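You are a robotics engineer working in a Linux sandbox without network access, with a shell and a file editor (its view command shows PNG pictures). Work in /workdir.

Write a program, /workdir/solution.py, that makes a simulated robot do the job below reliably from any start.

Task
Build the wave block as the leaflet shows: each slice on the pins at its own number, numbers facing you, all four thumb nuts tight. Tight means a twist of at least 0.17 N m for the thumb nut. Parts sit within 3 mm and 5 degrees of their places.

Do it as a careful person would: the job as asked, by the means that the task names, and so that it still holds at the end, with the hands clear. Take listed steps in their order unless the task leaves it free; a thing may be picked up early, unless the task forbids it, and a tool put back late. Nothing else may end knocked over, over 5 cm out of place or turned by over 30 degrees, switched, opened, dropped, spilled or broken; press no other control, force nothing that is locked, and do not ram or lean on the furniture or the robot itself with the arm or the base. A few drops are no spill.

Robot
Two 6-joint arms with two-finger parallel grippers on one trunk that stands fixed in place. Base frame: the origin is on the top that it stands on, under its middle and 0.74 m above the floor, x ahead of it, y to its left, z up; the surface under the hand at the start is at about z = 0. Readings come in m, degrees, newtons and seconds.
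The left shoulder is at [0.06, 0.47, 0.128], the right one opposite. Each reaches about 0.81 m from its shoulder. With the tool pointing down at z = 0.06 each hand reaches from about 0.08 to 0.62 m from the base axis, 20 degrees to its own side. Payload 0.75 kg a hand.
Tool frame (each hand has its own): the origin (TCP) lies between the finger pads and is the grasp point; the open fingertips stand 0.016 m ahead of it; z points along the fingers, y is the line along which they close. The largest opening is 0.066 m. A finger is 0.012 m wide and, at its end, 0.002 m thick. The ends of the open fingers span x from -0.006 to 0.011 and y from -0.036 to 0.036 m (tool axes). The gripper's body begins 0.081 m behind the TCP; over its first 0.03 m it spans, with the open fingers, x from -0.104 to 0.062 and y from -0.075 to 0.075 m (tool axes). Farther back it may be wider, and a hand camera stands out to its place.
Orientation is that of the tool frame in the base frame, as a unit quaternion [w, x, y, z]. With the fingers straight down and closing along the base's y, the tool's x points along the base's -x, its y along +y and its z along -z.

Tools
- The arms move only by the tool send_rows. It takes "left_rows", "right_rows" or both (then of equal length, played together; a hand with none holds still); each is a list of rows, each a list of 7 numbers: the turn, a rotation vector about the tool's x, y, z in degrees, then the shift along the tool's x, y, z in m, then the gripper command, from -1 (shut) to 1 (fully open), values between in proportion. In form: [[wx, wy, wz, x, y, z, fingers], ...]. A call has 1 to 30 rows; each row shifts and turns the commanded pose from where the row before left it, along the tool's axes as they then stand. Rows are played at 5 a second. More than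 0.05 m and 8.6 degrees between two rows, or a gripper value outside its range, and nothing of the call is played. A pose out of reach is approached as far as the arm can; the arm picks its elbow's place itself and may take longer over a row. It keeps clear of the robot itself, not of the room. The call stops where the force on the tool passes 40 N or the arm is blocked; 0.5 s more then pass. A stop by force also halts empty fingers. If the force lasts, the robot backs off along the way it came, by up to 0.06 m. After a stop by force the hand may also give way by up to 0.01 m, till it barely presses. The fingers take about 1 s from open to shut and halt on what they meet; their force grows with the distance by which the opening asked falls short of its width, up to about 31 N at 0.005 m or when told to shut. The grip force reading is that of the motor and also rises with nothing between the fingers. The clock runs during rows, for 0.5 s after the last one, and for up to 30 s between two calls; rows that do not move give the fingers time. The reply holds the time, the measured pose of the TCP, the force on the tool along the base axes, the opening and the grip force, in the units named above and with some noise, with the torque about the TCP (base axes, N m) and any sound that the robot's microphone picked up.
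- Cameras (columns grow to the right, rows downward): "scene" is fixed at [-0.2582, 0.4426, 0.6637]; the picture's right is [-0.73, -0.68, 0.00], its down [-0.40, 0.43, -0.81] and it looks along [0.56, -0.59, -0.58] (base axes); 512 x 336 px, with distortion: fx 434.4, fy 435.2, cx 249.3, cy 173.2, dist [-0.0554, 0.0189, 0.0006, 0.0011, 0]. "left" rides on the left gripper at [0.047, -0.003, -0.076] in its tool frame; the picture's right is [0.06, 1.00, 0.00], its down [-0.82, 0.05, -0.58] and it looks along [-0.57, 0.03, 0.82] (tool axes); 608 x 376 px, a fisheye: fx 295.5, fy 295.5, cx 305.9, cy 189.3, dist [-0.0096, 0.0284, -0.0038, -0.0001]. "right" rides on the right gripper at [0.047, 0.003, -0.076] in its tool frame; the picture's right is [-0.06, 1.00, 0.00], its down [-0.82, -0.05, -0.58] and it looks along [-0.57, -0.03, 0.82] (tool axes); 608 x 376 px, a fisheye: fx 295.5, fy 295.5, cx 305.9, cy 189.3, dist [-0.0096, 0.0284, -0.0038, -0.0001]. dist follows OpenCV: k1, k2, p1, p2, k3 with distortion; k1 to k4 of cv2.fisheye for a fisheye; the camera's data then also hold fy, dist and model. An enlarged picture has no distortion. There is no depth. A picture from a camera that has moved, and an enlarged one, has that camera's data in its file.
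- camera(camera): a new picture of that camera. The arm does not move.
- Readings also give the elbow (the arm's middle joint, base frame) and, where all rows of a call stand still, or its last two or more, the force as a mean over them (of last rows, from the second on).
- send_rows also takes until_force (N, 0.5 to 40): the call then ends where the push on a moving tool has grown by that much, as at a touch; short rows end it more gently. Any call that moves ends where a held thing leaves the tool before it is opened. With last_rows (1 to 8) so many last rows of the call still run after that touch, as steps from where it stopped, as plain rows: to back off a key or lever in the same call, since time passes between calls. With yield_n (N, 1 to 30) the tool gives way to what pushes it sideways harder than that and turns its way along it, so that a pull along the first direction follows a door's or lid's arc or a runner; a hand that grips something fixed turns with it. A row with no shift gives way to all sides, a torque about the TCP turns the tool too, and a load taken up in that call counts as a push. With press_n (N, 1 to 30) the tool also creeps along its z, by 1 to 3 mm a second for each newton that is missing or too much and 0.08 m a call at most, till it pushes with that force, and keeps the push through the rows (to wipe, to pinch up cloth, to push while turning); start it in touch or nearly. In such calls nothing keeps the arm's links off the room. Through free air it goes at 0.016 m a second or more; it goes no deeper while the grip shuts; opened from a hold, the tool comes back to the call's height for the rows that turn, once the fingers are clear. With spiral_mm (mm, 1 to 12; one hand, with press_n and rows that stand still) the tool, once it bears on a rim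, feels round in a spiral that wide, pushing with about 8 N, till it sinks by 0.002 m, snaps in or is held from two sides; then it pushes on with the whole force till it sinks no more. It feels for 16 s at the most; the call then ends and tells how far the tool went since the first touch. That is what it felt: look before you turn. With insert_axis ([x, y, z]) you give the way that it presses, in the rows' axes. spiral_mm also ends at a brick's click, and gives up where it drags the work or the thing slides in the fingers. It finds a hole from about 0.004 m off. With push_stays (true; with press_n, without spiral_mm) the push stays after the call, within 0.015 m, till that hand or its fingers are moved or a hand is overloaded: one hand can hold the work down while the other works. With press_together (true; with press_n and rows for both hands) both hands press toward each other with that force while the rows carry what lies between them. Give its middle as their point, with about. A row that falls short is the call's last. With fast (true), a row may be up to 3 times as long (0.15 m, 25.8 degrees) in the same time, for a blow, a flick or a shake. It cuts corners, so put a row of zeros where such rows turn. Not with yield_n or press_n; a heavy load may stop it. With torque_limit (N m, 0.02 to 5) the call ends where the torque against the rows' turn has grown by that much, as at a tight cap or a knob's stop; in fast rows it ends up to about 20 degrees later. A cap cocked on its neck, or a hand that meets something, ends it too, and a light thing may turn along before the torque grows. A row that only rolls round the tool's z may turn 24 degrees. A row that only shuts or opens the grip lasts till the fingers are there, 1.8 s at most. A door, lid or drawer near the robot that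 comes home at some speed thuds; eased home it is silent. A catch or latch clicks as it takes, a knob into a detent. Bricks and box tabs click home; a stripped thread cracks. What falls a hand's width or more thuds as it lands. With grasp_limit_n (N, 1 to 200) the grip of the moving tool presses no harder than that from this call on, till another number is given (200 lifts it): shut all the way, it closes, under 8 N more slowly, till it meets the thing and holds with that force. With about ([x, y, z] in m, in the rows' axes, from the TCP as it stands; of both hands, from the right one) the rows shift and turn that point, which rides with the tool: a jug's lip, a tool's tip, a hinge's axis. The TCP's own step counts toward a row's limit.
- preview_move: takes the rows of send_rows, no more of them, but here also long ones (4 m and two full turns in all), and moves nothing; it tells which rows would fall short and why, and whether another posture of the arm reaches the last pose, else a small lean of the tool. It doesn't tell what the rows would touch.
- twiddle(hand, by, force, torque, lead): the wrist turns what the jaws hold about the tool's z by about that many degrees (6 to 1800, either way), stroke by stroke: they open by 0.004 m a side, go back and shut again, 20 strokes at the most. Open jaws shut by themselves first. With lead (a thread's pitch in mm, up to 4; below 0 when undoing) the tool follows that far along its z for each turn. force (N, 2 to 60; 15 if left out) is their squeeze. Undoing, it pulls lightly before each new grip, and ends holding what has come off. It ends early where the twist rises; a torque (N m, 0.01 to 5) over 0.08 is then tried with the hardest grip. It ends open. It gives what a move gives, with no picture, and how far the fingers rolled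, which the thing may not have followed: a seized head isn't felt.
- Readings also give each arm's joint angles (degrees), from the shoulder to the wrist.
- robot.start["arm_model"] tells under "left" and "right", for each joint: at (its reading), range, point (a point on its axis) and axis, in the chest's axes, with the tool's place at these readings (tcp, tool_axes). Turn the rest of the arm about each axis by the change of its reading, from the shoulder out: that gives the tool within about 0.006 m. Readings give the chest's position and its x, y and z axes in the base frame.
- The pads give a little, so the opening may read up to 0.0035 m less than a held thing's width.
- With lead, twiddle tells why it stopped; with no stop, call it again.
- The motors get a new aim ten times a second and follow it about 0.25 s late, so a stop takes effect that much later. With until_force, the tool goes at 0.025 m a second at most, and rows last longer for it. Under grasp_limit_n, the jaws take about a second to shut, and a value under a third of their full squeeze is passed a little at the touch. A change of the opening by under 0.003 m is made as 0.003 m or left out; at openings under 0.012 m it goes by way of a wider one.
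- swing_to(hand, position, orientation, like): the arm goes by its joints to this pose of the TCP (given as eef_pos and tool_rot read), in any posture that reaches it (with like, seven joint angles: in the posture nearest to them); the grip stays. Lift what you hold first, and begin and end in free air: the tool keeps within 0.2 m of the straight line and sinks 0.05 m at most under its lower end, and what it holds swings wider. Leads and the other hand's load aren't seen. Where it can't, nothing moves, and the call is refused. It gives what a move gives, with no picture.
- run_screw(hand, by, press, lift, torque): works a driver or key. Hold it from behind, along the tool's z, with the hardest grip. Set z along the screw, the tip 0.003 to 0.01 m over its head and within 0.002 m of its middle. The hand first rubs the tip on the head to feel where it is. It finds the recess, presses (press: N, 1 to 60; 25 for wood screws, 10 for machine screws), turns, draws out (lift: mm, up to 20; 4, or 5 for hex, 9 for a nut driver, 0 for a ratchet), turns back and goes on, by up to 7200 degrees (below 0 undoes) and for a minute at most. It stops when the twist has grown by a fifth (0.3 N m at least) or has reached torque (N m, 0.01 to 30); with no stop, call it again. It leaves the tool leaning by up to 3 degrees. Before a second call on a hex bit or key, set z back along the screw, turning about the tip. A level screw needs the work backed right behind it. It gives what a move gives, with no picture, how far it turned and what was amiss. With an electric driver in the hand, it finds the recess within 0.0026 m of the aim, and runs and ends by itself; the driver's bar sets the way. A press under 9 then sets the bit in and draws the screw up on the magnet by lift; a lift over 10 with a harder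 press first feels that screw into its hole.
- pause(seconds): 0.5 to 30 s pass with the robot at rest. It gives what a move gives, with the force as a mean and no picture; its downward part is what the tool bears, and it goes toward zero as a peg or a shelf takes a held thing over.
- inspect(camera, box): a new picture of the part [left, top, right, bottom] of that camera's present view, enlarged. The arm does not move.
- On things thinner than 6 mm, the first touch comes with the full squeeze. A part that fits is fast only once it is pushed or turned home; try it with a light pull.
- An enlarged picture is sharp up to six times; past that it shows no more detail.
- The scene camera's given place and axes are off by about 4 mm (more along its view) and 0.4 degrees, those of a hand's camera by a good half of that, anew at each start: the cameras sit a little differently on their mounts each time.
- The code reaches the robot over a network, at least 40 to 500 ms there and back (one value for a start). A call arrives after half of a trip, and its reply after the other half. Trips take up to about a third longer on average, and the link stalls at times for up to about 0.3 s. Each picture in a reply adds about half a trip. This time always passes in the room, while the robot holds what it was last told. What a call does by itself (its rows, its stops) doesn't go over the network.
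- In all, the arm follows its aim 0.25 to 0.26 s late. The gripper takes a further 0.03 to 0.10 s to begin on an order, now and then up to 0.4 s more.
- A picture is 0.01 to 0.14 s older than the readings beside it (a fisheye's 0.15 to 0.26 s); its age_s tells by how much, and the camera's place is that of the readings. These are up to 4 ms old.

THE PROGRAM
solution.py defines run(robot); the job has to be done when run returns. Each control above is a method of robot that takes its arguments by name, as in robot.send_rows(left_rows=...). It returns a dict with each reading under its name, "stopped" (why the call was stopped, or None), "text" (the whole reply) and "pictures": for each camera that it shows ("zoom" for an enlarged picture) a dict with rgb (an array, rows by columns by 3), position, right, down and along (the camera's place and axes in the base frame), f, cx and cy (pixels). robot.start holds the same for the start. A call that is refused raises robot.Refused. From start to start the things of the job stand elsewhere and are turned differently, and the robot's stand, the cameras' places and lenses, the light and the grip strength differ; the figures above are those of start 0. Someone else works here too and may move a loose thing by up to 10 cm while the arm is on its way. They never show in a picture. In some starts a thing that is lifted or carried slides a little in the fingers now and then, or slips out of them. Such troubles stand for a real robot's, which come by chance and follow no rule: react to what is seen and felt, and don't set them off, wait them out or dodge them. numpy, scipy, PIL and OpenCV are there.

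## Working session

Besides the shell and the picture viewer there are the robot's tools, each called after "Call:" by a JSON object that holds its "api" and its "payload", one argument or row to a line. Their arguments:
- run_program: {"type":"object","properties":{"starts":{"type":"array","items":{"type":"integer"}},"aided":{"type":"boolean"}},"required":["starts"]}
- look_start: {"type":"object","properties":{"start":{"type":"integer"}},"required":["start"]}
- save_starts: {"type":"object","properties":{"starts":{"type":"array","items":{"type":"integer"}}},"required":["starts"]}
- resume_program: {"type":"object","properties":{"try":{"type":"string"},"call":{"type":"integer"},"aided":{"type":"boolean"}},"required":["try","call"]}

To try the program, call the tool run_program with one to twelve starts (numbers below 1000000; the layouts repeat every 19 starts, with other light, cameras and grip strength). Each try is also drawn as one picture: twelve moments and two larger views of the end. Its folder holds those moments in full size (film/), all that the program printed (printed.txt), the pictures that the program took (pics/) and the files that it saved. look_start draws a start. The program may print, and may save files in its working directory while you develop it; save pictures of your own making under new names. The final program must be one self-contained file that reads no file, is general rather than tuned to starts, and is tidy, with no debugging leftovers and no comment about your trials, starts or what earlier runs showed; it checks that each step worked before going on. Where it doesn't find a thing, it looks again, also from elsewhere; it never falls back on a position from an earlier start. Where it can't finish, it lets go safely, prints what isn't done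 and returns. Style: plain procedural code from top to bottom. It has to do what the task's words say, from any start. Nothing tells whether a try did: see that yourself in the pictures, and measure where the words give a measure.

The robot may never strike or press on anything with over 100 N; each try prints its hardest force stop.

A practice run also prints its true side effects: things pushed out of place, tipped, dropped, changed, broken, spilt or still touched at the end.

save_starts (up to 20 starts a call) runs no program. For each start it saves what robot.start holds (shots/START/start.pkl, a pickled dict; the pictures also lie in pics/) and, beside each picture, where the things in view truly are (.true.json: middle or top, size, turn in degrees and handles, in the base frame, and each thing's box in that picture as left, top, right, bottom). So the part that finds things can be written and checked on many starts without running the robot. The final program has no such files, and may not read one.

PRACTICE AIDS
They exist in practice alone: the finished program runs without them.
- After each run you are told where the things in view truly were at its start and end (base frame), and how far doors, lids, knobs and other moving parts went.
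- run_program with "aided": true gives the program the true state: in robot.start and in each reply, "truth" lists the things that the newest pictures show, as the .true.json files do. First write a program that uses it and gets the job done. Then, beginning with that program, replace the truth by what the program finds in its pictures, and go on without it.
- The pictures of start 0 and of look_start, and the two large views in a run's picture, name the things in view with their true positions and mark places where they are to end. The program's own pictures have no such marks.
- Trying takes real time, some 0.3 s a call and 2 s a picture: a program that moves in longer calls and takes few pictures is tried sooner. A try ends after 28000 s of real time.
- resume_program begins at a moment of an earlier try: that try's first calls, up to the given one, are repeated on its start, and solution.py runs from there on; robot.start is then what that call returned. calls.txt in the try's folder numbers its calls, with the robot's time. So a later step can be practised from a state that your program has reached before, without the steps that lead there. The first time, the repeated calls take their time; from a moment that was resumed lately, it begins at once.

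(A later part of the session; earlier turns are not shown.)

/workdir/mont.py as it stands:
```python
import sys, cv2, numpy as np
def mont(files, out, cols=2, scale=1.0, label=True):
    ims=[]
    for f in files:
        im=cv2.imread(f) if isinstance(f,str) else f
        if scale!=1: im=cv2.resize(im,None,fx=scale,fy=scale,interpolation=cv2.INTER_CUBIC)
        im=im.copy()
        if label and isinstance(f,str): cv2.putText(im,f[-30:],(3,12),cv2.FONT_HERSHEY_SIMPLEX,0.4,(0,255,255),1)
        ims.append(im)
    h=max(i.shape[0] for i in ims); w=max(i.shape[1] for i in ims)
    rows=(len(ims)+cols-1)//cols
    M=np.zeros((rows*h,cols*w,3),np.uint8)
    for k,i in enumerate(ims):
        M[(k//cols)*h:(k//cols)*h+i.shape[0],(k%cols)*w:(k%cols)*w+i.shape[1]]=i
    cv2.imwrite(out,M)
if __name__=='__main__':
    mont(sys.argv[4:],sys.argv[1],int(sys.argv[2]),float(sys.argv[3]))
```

View /workdir/v/a.png

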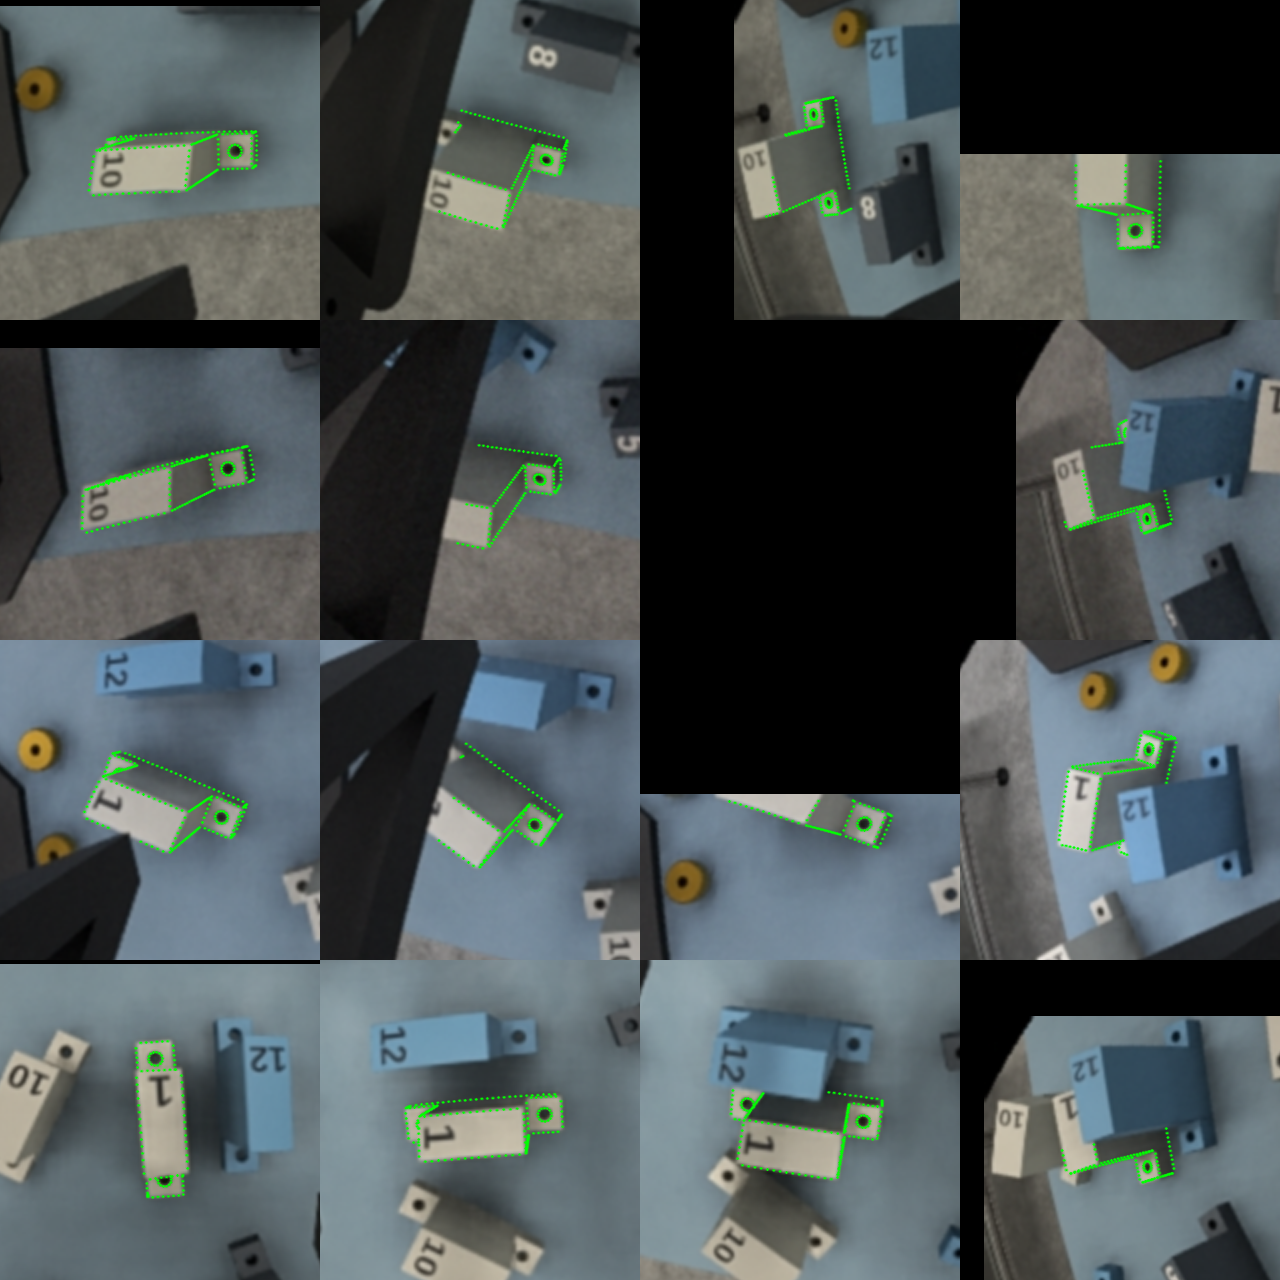

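```bash
cd /workdir && ls && wc -l src/* && cat build.py devlog.py dev.py x1.py
```

```text
an1.py
an2.py
an3.py
base0.py
build.py
cal1.pkl
cal1.py
cal2.py
cal3.pkl
cal3.py
cal4.py
cal5.py
dev.py
dev0.py
devlog.py
digits.pkl
geo1.py
geo2.pkl
geo2.py
geo3.py
geo4.py
geo5.py
geo6.py
geo7.py
mont.py
pics
runs
shots
solution.py
src
st1.py
start0
t1.py
t10.py
t11.py
t12.py
t2.py
t3.py
t4.py
t5.py
t6.py
t7.py
t8.py
t9.py
v
x1.py
    8 src/00_head.py
   59 src/05_constants.py
  124 src/10_geometry.py
  199 src/20_shapes.py
   92 src/30_fit.py
  162 src/40_arm.py
  150 src/50_camera.py
  221 src/60_find.py
 1015 total
import sys, glob, re
def source(extra=None):
    s = ''.join(open(f).read() + '\n' for f in sorted(glob.glob('/workdir/src/*.py')))
    return s + (open('/workdir/' + extra).read() if extra else '')
if __name__ == '__main__':
    if sys.argv[1:] == ['final']:
        s = ''.join(l for l in source().splitlines(True) if not re.match(r'\s*(note|checkpoint)\(', l))
        s = re.sub(r'\n{4,}', '\n\n\n', s).rstrip() + '\n'
    else: s = source(sys.argv[1] if sys.argv[1:] else None) + open('/workdir/devlog.py').read()
    compile(s, 'solution.py', 'exec'); open('/workdir/solution.py', 'w').write(s); print(len(s.splitlines()), 'lines')

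# ======== development wrapper (not part of the final program)
import pickle as _pickle, time as _time, traceback as _tb
_LOG = []; _NOTES = []
def note(*a):
    s = ' '.join(np.array2string(np.asarray(x), precision=2, suppress_small=True, max_line_width=200) if isinstance(x, (np.ndarray, tuple)) else ('%.2f' % x if isinstance(x, float) else str(x)) for x in a)
    _NOTES.append('[%d] %s' % (len(_LOG), s))
    if globals().get('ECHO'): print(_NOTES[-1])
    else: open('notes.txt', 'a').write(_NOTES[-1] + '\n')
def _strip(r):
    e = dict(r); e['pictures'] = {c: {a: b for a, b in p.items() if a != 'rgb'} for c, p in r['pictures'].items()}; e['text'] = r.get('text', '')[-600:]
    return e
class _Spy:
    def __init__(s, robot): s._r = robot; s.start = robot.start; s.Refused = robot.Refused
    def __getattr__(s, name):
        def f(**k):
            try: r = getattr(s._r, name)(**k)
            except s.Refused as e:
                _LOG.append({'call': name, 'args': k, 'refused': str(e)}); note('REFUSED', name, str(e)[:200]); raise
            _LOG.append({'call': name, 'args': k, 'reply': _strip(r), 'real': _time.time(), 'cpu': _time.process_time()})
            if r.get('stopped'): note('stopped:', str(r['stopped'])[:150])
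            return r
        return f
def checkpoint(job, name):
    note('checkpoint', name)
    if not globals().get('ECHO'): _pickle.dump({k: v for k, v in job.items() if k not in ('robot', 'views')}, open('job_%s_%d.pkl' % (name, len(_LOG)), 'wb'))
_run = run
def run(robot):
    t0 = _time.time()
    try: _run(_Spy(robot))
    except Exception: print(_tb.format_exc()[-900:]); note(_tb.format_exc())
    finally:
        _pickle.dump({'log': _LOG, 'start': _strip(robot.start)}, open('log.pkl', 'wb'))
        print('calls', len(_LOG), 'real', int(_time.time() - t0), 'cpu', int(_time.process_time()))
# exec this: loads src + replay robot
import sys, glob, pickle, json, time, build
from mont import mont
for _f in sorted(glob.glob('/workdir/src/*.py')): exec(compile(open(_f).read(), _f, 'exec'))
if 'run' not in globals(): run = None
ECHO = True
exec(open('/workdir/devlog.py').read())
np.set_printoptions(precision=2, suppress=True, linewidth=200)
class End(BaseException): pass
class Replay:
    class Refused(Exception): pass
    def __init__(s, d, upto=None):
        L = pickle.load(open(d + '/log.pkl', 'rb')); s.log = L['log'][:upto]; s.start = L['start']; s.i = 0; s.d = d
        files = sorted(glob.glob(d + '/pics/*.png'), key=lambda f: int(f.split('/')[-1].split('_')[0]))
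        for c, p in s.start['pictures'].items():
            g = [f for f in files if f.endswith('_%s.png' % c)]
            if g: p['rgb'] = cv2.imread(g[0])[..., ::-1]
        files = [f for f in files if '/000_' not in f]; n = sum(len(e['reply']['pictures']) for e in L['log'] if 'reply' in e); files = files[len(files) - n:]; k = 0
        for e in L['log']:
            if 'reply' in e and e['reply']['pictures']: e['file'] = files[k]; k += 1
    def get(s, i):
        e = s.log[i]; r = dict(e['reply']); r['pictures'] = {c: dict(p, rgb=cv2.imread(e['file'])[..., ::-1]) for c, p in r['pictures'].items()}; return r
    def __getattr__(s, name):
        def f(**k):
            if s.i >= len(s.log): raise End('end of log')
            e = s.log[s.i]
            if e['call'] != name: raise End('diverged at %d: %s vs logged %s' % (s.i, name, e['call']))
            s.i += 1; _LOG.append(0)
            if 'refused' in e: raise s.Refused(e['refused'])
            return s.get(s.i - 1)
        return f
def bgr(v): return np.ascontiguousarray(v['image'].clip(0, 255).astype(np.uint8)[..., ::-1])
def draw(v, items, scale=1, blockers=(), mask=False):
    im = bgr(v)
    if mask: im[v['clear'] == 0, 2] = np.minimum(im[v['clear'] == 0, 2].astype(int) + 50, 255)
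    im = cv2.resize(im, None, fx=scale, fy=scale, interpolation=cv2.INTER_CUBIC)
    for shape, pose in items:
        for u in visible_edges(v, shape, pose, blockers)[1]: cv2.circle(im, tuple(int(round(a * 16)) for a in (u + 0.5) * scale - 0.5), 12, (0, 255, 0), -1, cv2.LINE_AA, 4)
    return im
def truth_of(s):
    """true slice poses by number, spacers, bars for layout s"""
    out={}
    for f in glob.glob(f'/workdir/shots/{s%19}/pics/*.true.json'):
        for t in json.load(open(f))['things']: out[(t['name'],*t['centre'])]=t
    return list(out.values())
def true_slices(s):
    T=[t for t in json.load(open(glob.glob(f'/workdir/shots/{s%19}/pics/*scene*.true.json')[0]))['things'] if t['name']=='contour slice']
    return {i+1:upright(*t['centre'][:2],0,t['yaw']) for i,t in enumerate(T)} if len(T)==12 else None
SURVEY = {"right": [(0.27,-0.17,0,10),(0.23,-0.1,20,0),(0.3,-0.04,90,0),(0.28,-0.16,90,15),(0.3,-0.28,100,10),(0.17,-0.25,75,10),(0.4,-0.15,0,5),(0.52,-0.13,10,-20),(0.55,-0.42,0,-15),(0.44,-0.45,0,5),(0.33,-0.44,0,10),(0.35,-0.53,-90,5),(0.35,-0.41,-90,10),(0.33,-0.27,-80,25)],
          "left": [(0.28,-0.09,-35,-12),(0.22,0.02,-5,5),(0.28,-0.13,-90,-20),(0.29,0.0,-90,0),(0.15,0.08,-60,10),(0.33,0.1,-100,10),(0.38,0.22,-90,10),(0.3,0.16,0,12),(0.42,0.12,0,5),(0.54,0.15,0,-18),(0.38,0.34,-20,10),(0.36,0.1,60,25)]}
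def new_job(robot):
    job = {"robot": robot, "arms": {hand: new_arm(robot.start, hand) for hand in HANDS}, "plate": None, "shapes": {"plate": plate_shape()}, "views": []}
    take_readings(job, robot.start)
    for hand, arm in job["arms"].items():
        resume_aim(arm)
        note('fingers', mount_camera(arm, robot.start["pictures"][hand]), step_of(arm['mount'])/spread(1,1))
    return job
def simple(job, hand, pose):
    arm = job['arms'][hand]; q = joints_for(arm, pose, -4)
    if q is None: note('unreachable', hand, pose[:3,3]); return False
    play(job, {hand: joint_line(arm, arm['joints'], q)}, still=1)
    note(hand, 'miss', arm['joints']-q, 'bias', arm['bias'])
    return True
def run(robot):
    job = new_job(robot); globals()['JOB'] = job
    for hand in ('right', 'left'):
        other = 'left' if hand == 'right' else 'right'
        simple(job, other, frame(job['arms'][other]['shoulder']*[1,1,0]+[0.28,0,0.27], DOWN))
        for x, y, yaw, lean in SURVEY[hand]:
            if simple(job, hand, viewpoint((x,y,0), yaw, lean, 0.31)):
                job['views'].append(look(job, hand))
    hand='left'; arm=job['arms'][hand]
    P=frame((0.3,0.1,0.2),pointing(-60)); simple(job,hand,P); rng=np.random.default_rng(1)
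    for k in range(8):
        P=frame(rng.normal(size=3)*0.002)@P
        for it in range(3):
            glide(job,{hand:P},still=1); note('nudge',k,it,(arm['pose'][:3,3]-P[:3,3])*1000,apart(arm['pose'],P)[1],arm['joints']-joints_for(arm,P))
        take_readings(job,robot.pause(seconds=1.5)); note('  wait',(arm['pose'][:3,3]-P[:3,3])*1000)
```

```bash
cd /workdir && cat src/00_head.py src/05_constants.py src/10_geometry.py src/20_shapes.py
```

```text
import math

import cv2
import numpy as np
from scipy.optimize import least_squares
from scipy.spatial import ConvexHull, cKDTree
from scipy.spatial.transform import Rotation

# The kit (m).
WAVE = np.array([64.3, 72.8, 77.0, 75.8, 70.5, 63.2, 56.9, 54.8, 58.1, 66.0, 76.1, 85.3, 90.6]) / 1000
SLICE_HALF_THICKNESS, SLICE_HALF_FOOT, SLICE_HALF_BODY = 0.009, 0.039, 0.022
FOOT_HEIGHT = 0.0147
SLICE_HOLE_RADIUS, STUD_HOLE_RADIUS = 0.0034, 0.0036
SPACER_HALF_WIDTH, SPACER_HALF_LENGTH = 0.0109, 0.0409
BAR_HALF_WIDTH, BAR_HALF_LENGTH = 0.007, 0.163
NUT_HEIGHT, NUT_RADIUS, NUT_FACE_RADIUS, NUT_HOLE_RADIUS, NUT_COLLAR = 0.016, 0.012, 0.011, 0.0033, 0.005
PLATE_HEIGHT, PLATE_HALF_LENGTH, PLATE_FRONT, PLATE_BACK = 0.0138, 0.1836, -0.0619, 0.0487
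STRIP_HALF_LENGTH, STRIP_FRONT, STRIP_BACK = 0.120, -0.059, -0.043
PIN_PITCH, ROW_HALF_SPACING, STUD_X = 0.019, 0.0305, 0.150
PIN_HEIGHT, STUD_HEIGHT = 0.0119, 0.038
PIN_PROFILE = [(0.00295, 0.0), (0.00295, 0.0102), (0.00175, PIN_HEIGHT)]
STUD_PROFILE = [(0.003, 0.0), (0.003, 0.037), (0.002, STUD_HEIGHT)]
LEAFLET_HALF_WIDTH, LEAFLET_TOP, LEAFLET_DEPTH = 0.211, (0.125, 0.272), 0.16
KIT = {"slice": 12, "spacer": 2, "bar": 2, "nut": 4}

# The printed figures as strokes (mm), and how warm the white, grey and blue slices look beside the table.
FIGURES = {
    "0": [[(0, 5.5), (2.3, 4), (3.1, 0), (2.3, -4), (0, -5.5), (-2.3, -4), (-3.1, 0), (-2.3, 4), (0, 5.5)]],
    "1": [[(-3, 3.3), (0.3, 5.4), (0.3, -5.4)], [(-3.1, -5.4), (3.4, -5.4)]],
    "2": [[(-3, 3), (-2, 5), (0, 5.5), (2.2, 4.8), (3, 3), (2, 0.6), (-1.5, -2.4), (-3.2, -5.4), (3.5, -5.4)]],
    "3": [[(-3, 3.4), (-1.8, 5.1), (0, 5.5), (2.3, 4.7), (2.8, 2.8), (1.6, 0.7), (-0.7, 0.1), (1.6, -0.3),
           (3.2, -2.6), (2.3, -4.8), (0, -5.5), (-2.2, -4.8), (-3.3, -3)]],
    "4": [[(2, -5.6), (2, 5.4), (1, 5.4), (-3.8, -2.6), (4, -2.6)]],
    "5": [[(3, 5.4), (-2.5, 5.4), (-2.9, 0), (0, 1.2), (2.4, 0.3), (3.3, -2), (2.3, -4.7), (0, -5.5),
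           (-2.2, -4.8), (-3.2, -3.2)]],
    "6": [[(2.8, 4), (1.5, 5.3), (0, 5.5), (-2.2, 4), (-3.1, 0), (-2.3, -4.2), (0, -5.5), (2.3, -4.6), (3.2, -2),
           (2.3, 0.4), (0.2, 1.2), (-2.8, -0.5)]],
    "7": [[(-3.4, 5.4), (3.2, 5.4), (0.2, 0), (-1, -5.6)]],
    "8": [[(0, 0.3), (-2.3, 1.3), (-2.8, 3.2), (-1.8, 5.1), (1.8, 5.1), (2.8, 3.2), (2.3, 1.3), (0, 0.3), (-2.6, -0.8),
           (-3.2, -2.8), (-2, -5.1), (2, -5.1), (3.2, -2.8), (2.6, -0.8), (0, 0.3)]],
    "9": [[(-2.8, -4), (-1.5, -5.3), (0, -5.5), (2.2, -4), (3.1, 0), (2.3, 4.2), (0, 5.5), (-2.3, 4.6), (-3.2, 2),
           (-2.3, -0.4), (-0.2, -1.2), (2.8, 0.5)]],
}
SLICE_WARMTH = {1: 0.33, 2: 0.09, 0: -0.28}

# The hand (m, tool frame; a finger's y counts outward from its pad).
HANDS = ("left", "right")
FULL_GAP = 0.066
FINGER_EDGES = np.array([[8.35, 0.47, 18.46], [-1.6, 0.09, 17.5], [16.2, 18.0, -21.2], [-20.5, 5.3, -34.2]]) / 1000
FINGER_SECTIONS = np.array([[-2.5, 9, 0, 2.5, 18], [-10, 13, 1.8, 11, -2], [-17, 18, 3.7, 18.5, -21],
                            [-27, 31, 6.5, 26, -46], [-27, 31, 7.5, 26, -56], [-22, 24, 8, 26, -68]]) / 1000
HAND_BOXES = np.array([[-22, 24, -75, 75, -94, -68], [20, 62, -16, 16, -98, -72],
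                       [-104, -25, -26, 26, -138, -90], [-32, 32, -32, 32, -230, -90]]) / 1000

CAMERA_PLACE, PICTURE_SIZE = np.array([0.047, 0.0, -0.076]), (608, 376)

# The arm (m and degrees), with the joints of both arms counted the same way round.
UPPER_ARM, FOREARM, WRIST_TO_TCP = np.array([0.05955, 0.0, 0.3]), 0.3, 0.2
JOINT_LOW = np.array([-120.0, -95.0, 16.0, -95.0, 14.0, -170.0])
JOINT_HIGH = np.array([120.0, 66.0, 166.0, 95.0, 122.0, 170.0])
JOINT_FRICTION = np.array([0.12, 0.9, 0.36, 0.13, 0.14, 0.15])
JOINT_SAG = np.array([0.0, 1.1, 0.4, 0.0, 0.0, 0.0])
ROW_SHIFT, ROW_TURN, ROWS_PER_CALL = 0.048, 8.4, 30
DOWN = np.diag([-1.0, 1.0, -1.0])

# The top on which the work lies (m).
WORK_AREA, MAP_CELL = (0.02, 0.74, -0.62, 0.42), 0.002
# ---------------------------------------------------------------- poses and lenses

def frame(position=(0, 0, 0), rotation=None):
    pose = np.eye(4)
    pose[:3, 3] = position
    if rotation is not None:
        pose[:3, :3] = rotation
    return pose


def turn(axis, degrees):
    c, s = math.cos(math.radians(degrees)), math.sin(math.radians(degrees))
    if axis == "x":
        return np.array([[1, 0, 0], [0, c, -s], [0, s, c]])
    if axis == "y":
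        return np.array([[c, 0, s], [0, 1, 0], [-s, 0, c]])
    return np.array([[c, -s, 0], [s, c, 0], [0, 0, 1]])


def upright(x, y, z, yaw):
    return frame((x, y, z), turn("z", yaw))


def raised(pose, height):
    return frame((0, 0, height)) @ pose


def inverse(pose):
    back = pose[:3, :3].T
    return frame(-back @ pose[:3, 3], back)


def carry(pose, points):
    return np.asarray(points) @ pose[:3, :3].T + pose[:3, 3]


def rotation_of(vector):
    return cv2.Rodrigues(np.asarray(vector, float))[0]


def vector_of(rotation):
    return Rotation.from_matrix(rotation).as_rotvec()


def pose_of(step):
    """The pose given by a shift (m) and a rotation vector (radians)."""
    return frame(step[:3], rotation_of(step[3:]))


def step_of(pose):
    return np.concatenate([pose[:3, 3], vector_of(pose[:3, :3])])


def spread(shift_mm, turn_degrees):
    """Six standard deviations in m and radians; each argument is one number or three."""
    return np.concatenate([np.ones(3) * shift_mm / 1000, np.radians(np.ones(3) * turn_degrees)])


def yaw_of(pose):
    return math.degrees(math.atan2(pose[1, 0], pose[0, 0]))


def tilt_of(pose):
    return math.degrees(math.acos(np.clip(pose[2, 2], -1, 1)))


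def apart(first, second):
    """Distance (m) and angle (degrees) between two poses."""
    step = step_of(inverse(first) @ second)
    return np.linalg.norm(step[:3]), math.degrees(np.linalg.norm(step[3:]))


def unit(vectors):
    vectors = np.asarray(vectors, float)
    return vectors / (np.linalg.norm(vectors, axis=-1, keepdims=True) + 1e-12)


def lens_pixels(lens, points):
    """Pixels of points that are given in the camera's own frame."""
    x, y, z = points[..., 0], points[..., 1], points[..., 2]
    if lens.get("model") == "fisheye":
        radius = np.hypot(x, y) + 1e-12
        angle = np.arctan2(radius, z)
        k, square = lens["dist"], np.minimum(angle * angle, 2.5)
        scale = angle * (1 + square * (k[0] + square * (k[1] + square * (k[2] + square * k[3])))) / radius
    else:
        scale = 1 / np.maximum(z, 1e-4)
    return np.stack([lens["f"] * x * scale + lens["cx"],
                     lens.get("fy", lens["f"]) * y * scale + lens["cy"]], -1)


def lens_rays(lens, pixels):
    a = (pixels[..., 0] - lens["cx"]) / lens["f"]
    b = (pixels[..., 1] - lens["cy"]) / lens.get("fy", lens["f"])
    if lens.get("model") != "fisheye":
        return unit(np.stack([a, b, np.ones_like(a)], -1))
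    bent = np.hypot(a, b) + 1e-12
    angle, k = bent, lens["dist"]
    for _ in range(6):
        square = angle * angle
        angle = bent / (1 + square * (k[0] + square * (k[1] + square * (k[2] + square * k[3]))))
    return np.stack([a * np.sin(angle) / bent, b * np.sin(angle) / bent, np.cos(angle)], -1)


def pixels_of(view, points):
    return lens_pixels(view["lens"], (points - view["pose"][:3, 3]) @ view["pose"][:3, :3])


def ground_points(view, pixels, height):
    """Where the rays through these pixels meet a level plane."""
    rays = lens_rays(view["lens"], np.asarray(pixels, float)) @ view["pose"][:3, :3].T
    eye = view["pose"][:3, 3]
    return eye + rays * ((height - eye[2]) / np.minimum(rays[..., 2], -1e-3))[..., None]


def sample(image, pixels, nearest=False):
    """The image's values at an array of pixels of any shape; 0 outside."""
    flat = np.clip(pixels.reshape(-1, 2), -50, 5000).astype(np.float32)
    count = len(flat)
    flat = np.pad(flat, ((0, -count % 256 if count else 256), (0, 0))).reshape(-1, 256, 2)
    values = cv2.remap(image, flat, None, cv2.INTER_NEAREST if nearest else cv2.INTER_LINEAR)
    return values.reshape((-1,) + image.shape[2:])[:count].reshape(pixels.shape[:-1] + image.shape[2:])


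# ---------------------------------------------------------------- shapes of the parts

def empty_shape():
    return {"points": np.zeros((0, 3)), "tangents": np.zeros((0, 3)), "solids": [], "rounds": []}


def add_line(shape, start, end, gap=0.003):
    start, end = np.array(start, float), np.array(end, float)
    length = np.linalg.norm(end - start)
    count = int(np.clip(round(length / gap), 3, 36))
    share = (0.0012 + (length - 0.0024) * (np.arange(count) + 0.5) / count) / length
    shape["points"] = np.vstack([shape["points"], start + share[:, None] * (end - start)])
    shape["tangents"] = np.vstack([shape["tangents"], np.tile((end - start) / length, (count, 1))])


def add_loop(shape, corners):
    for index, corner in enumerate(corners):
        add_line(shape, corner, corners[index - 1])


def circle(x, y, z, radius, count):
    angles = np.arange(count) * 2 * np.pi / count
    return np.stack([x + radius * np.cos(angles), y + radius * np.sin(angles), np.full(count, z)], 1)


def add_ring(shape, x, y, z, radius, count=14):
    shape["points"] = np.vstack([shape["points"], circle(x, y, z, radius, count)])
    shape["tangents"] = np.vstack([shape["tangents"], np.cross([0, 0, 1], circle(0, 0, 0, 1, count))])


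def solid_of(corners):
    """A convex body as its corners and its faces' planes."""
    corners = np.array(corners, float)
    return {"corners": corners, "planes": np.unique(np.round(ConvexHull(corners).equations, 7), axis=0)}


def rectangle(x0, x1, y0, y1, z):
    return [(x0, y0, z), (x1, y0, z), (x1, y1, z), (x0, y1, z)]


def box(x0, x1, y0, y1, z0, z1):
    return solid_of(rectangle(x0, x1, y0, y1, z0) + rectangle(x0, x1, y0, y1, z1))


def add_block(shape, half_x, half_y, height):
    low, high = (rectangle(-half_x, half_x, -half_y, half_y, z) for z in (0, height))
    add_loop(shape, low)
    add_loop(shape, high)
    for below, above in zip(low, high):
        add_line(shape, below, above)
    shape["solids"].append(solid_of(low + high))


def add_round(shape, x, y, profile):
    """A turned body on an upright axis; profile lists (radius, height) from the bottom up."""
    shape["rounds"].append((x, y, np.array(profile)))
    shape["solids"].append(solid_of(np.vstack([circle(x, y, z, r, 10) for r, z in profile])))


def slice_shape(number):
    """Origin under the middle; x points to the next higher number, the numbered end is at -y."""
    shape = empty_shape()
    x, foot, body = SLICE_HALF_THICKNESS, SLICE_HALF_FOOT, SLICE_HALF_BODY
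    tops = {-1: WAVE[number - 1], 1: WAVE[number]}
    add_loop(shape, rectangle(-x, x, -foot, foot, 0))
    for end in (-1, 1):
        add_loop(shape, rectangle(-x, x, end * body, end * foot, FOOT_HEIGHT))
        add_ring(shape, 0, end * ROW_HALF_SPACING, FOOT_HEIGHT, SLICE_HOLE_RADIUS)
        for side in (-1, 1):
            add_line(shape, (side * x, end * foot, 0), (side * x, end * foot, FOOT_HEIGHT))
            add_line(shape, (side * x, end * body, FOOT_HEIGHT), (side * x, end * body, tops[side]))
    top = [(side * x, end * body, tops[side]) for side, end in ((-1, -1), (1, -1), (1, 1), (-1, 1))]
    add_loop(shape, top)
    shape["solids"] = [box(-x, x, -foot, foot, 0, FOOT_HEIGHT), solid_of(rectangle(-x, x, -body, body, 0) + top)]
    return shape


def drilled_shape(half_x, half_y, hole_y):
    """A spacer or a bar: origin under the middle, the two holes along y."""
    shape = empty_shape()
    add_block(shape, half_x, half_y, FOOT_HEIGHT)
    for end in (-1, 1):
        add_ring(shape, 0, end * hole_y, FOOT_HEIGHT, STUD_HOLE_RADIUS)
    return shape


def pin_x(number):
    return (number - 6.5) * PIN_PITCH


def plate_shape():
    """Origin on the table under the pins' middle, with the axes of a slice that sits on it."""
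    shape = empty_shape()
    outline = rectangle(-PLATE_HALF_LENGTH, PLATE_HALF_LENGTH, PLATE_FRONT, PLATE_BACK, PLATE_HEIGHT)
    add_loop(shape, outline)
    add_loop(shape, rectangle(-STRIP_HALF_LENGTH, STRIP_HALF_LENGTH, STRIP_FRONT, STRIP_BACK, PLATE_HEIGHT))
    shape["solids"].append(box(-PLATE_HALF_LENGTH, PLATE_HALF_LENGTH, PLATE_FRONT, PLATE_BACK, 0, PLATE_HEIGHT))
    for y in (-ROW_HALF_SPACING, ROW_HALF_SPACING):
        for number in range(1, 13):
            add_round(shape, pin_x(number), y, [(r, PLATE_HEIGHT + z) for r, z in PIN_PROFILE])
        for x in (-STUD_X, STUD_X):
            add_round(shape, x, y, [(r, PLATE_HEIGHT + z) for r, z in STUD_PROFILE])
    return shape


def nut_shape():
    shape = empty_shape()
    add_ring(shape, 0, 0, NUT_HEIGHT, NUT_HOLE_RADIUS, 20)
    add_ring(shape, 0, 0, NUT_HEIGHT, NUT_FACE_RADIUS, 32)
    add_round(shape, 0, 0, [(NUT_RADIUS, NUT_COLLAR), (NUT_RADIUS, NUT_HEIGHT - 0.001)])
    shape["solids"].append(solid_of(np.vstack([circle(0, 0, z, 0.008, 8) for z in (0, NUT_COLLAR)])))
    return shape


def leaflet_shape():
    """Origin under the middle of the leaning sheet's lower edge, with y pointing away from the reader."""
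    shape = empty_shape()
    half = LEAFLET_HALF_WIDTH
    sheet = [(-half, 0, 0), (half, 0, 0), (half, *LEAFLET_TOP), (-half, *LEAFLET_TOP)]
    add_loop(shape, sheet)
    shape["solids"].append(solid_of(sheet + [(-half, LEAFLET_DEPTH, 0), (half, LEAFLET_DEPTH, 0)]))
    return shape


def kit_shapes():
    shapes = {number: slice_shape(number) for number in range(1, 13)}
    low = shapes[1]["points"][:, 2] < WAVE.min() - 0.003
    shapes["slice"] = dict(shapes[7], points=shapes[1]["points"][low], tangents=shapes[1]["tangents"][low])
    shapes["spacer"] = drilled_shape(SPACER_HALF_WIDTH, SPACER_HALF_LENGTH, ROW_HALF_SPACING)
    shapes["bar"] = drilled_shape(BAR_HALF_WIDTH, BAR_HALF_LENGTH, STUD_X)
    return {**shapes, "nut": nut_shape(), "plate": plate_shape(), "leaflet": leaflet_shape()}


def finger_solids(gap):
    solids = []
    for side in (-1, 1):
        rings = [rectangle(x0, x1, side * (gap / 2 + y0), side * (gap / 2 + y1), z)
                 for x0, x1, y0, y1, z in FINGER_SECTIONS]
        solids += [solid_of(sum(rings[:3], [])), solid_of(sum(rings[2:], []))]
    return solids


def finger_shape(gap):
    """The fingers' edges that stand out in the hand's own camera."""
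    shape = empty_shape()
    for side in (-1, 1):
        near_tip, far_tip, near_root, far_root = (FINGER_EDGES + [0, gap / 2, 0]) * [1, side, 1]
        add_line(shape, near_tip, far_tip, 0.001)
        add_line(shape, near_tip, near_root, 0.002)
        add_line(shape, far_tip, far_root, 0.003)
    return shape


def outline_points(shape, eye):
    """Points and tangents of a shape's edges and of its round bodies' rims as seen from eye."""
    points, tangents = [shape["points"]], [shape["tangents"]]
    for x, y, profile in shape["rounds"]:
        sight = unit(np.array([x, y, profile[:, 1].mean()]) - eye)
        across = unit(np.cross(sight, [1e-4, 0, 1]))
        count = 10 if profile[:, 0].max() < 0.005 else 24
        flat = circle(0, 0, 0, 1, count * 2)[1::2]
        outward = flat[:, :1] * across + flat[:, 1:2] * np.cross(sight, across)
        level = np.linalg.norm(outward[:, :2], axis=1)
        rim = profile[np.argmax(level[:, None] * profile[:, 0] + outward[:, 2:] * profile[:, 1], axis=1)]
        points.append(np.column_stack([(x, y) + unit(outward[:, :2]) * rim[:, :1], rim[:, 1]]))
        tangents.append(np.cross(sight, outward))
        if abs(sight[2]) < 0.99:
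            (radius, low), (_, high) = profile[:2]
            heights = np.linspace(low, high, max(4, int((high - low) / 0.003) + 2))[1:-1]
            for side in (-1, 1):
                points.append(np.array([x, y, 0]) + side * radius * across + heights[:, None] * [0, 0, 1])
                tangents.append(np.tile([0.0, 0.0, 1.0], (len(heights), 1)))
    return np.vstack(points), np.vstack(tangents)


def hidden(points, eye, bodies, swell=0.0):
    """Which points are covered by the bodies, a list of (solids, pose), grown by swell."""
    covered = np.zeros(len(points), bool)
    for solids, pose in bodies:
        back = inverse(pose)
        start, origin = carry(back, points), carry(back, eye)
        way = origin - start
        length = np.einsum("ij,ij->i", way, way)
        for solid in solids:
            middle = solid["corners"].mean(0)
            reach = np.linalg.norm(solid["corners"] - middle, axis=1).max() + 2 * max(swell, 0)
            share = np.clip(np.einsum("ij,ij->i", middle - start, way) / length, 0, 1)
            near = np.nonzero(np.linalg.norm(start + share[:, None] * way - middle, axis=1) < reach)[0]
            if len(near) == 0:
                continue
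            height = start[near] @ solid["planes"][:, :3].T + solid["planes"][:, 3] - swell
            rate = way[near] @ solid["planes"][:, :3].T
            crossing = -height / np.where(np.abs(rate) < 1e-12, 1e-12, rate)
            enter = np.where(rate <= -1e-12, crossing, 0).max(1)
            leave = np.where(rate > -1e-12, crossing, 1).min(1)
            covered[near] |= np.maximum(enter, 0) < np.minimum(leave, 1)
    return covered
```

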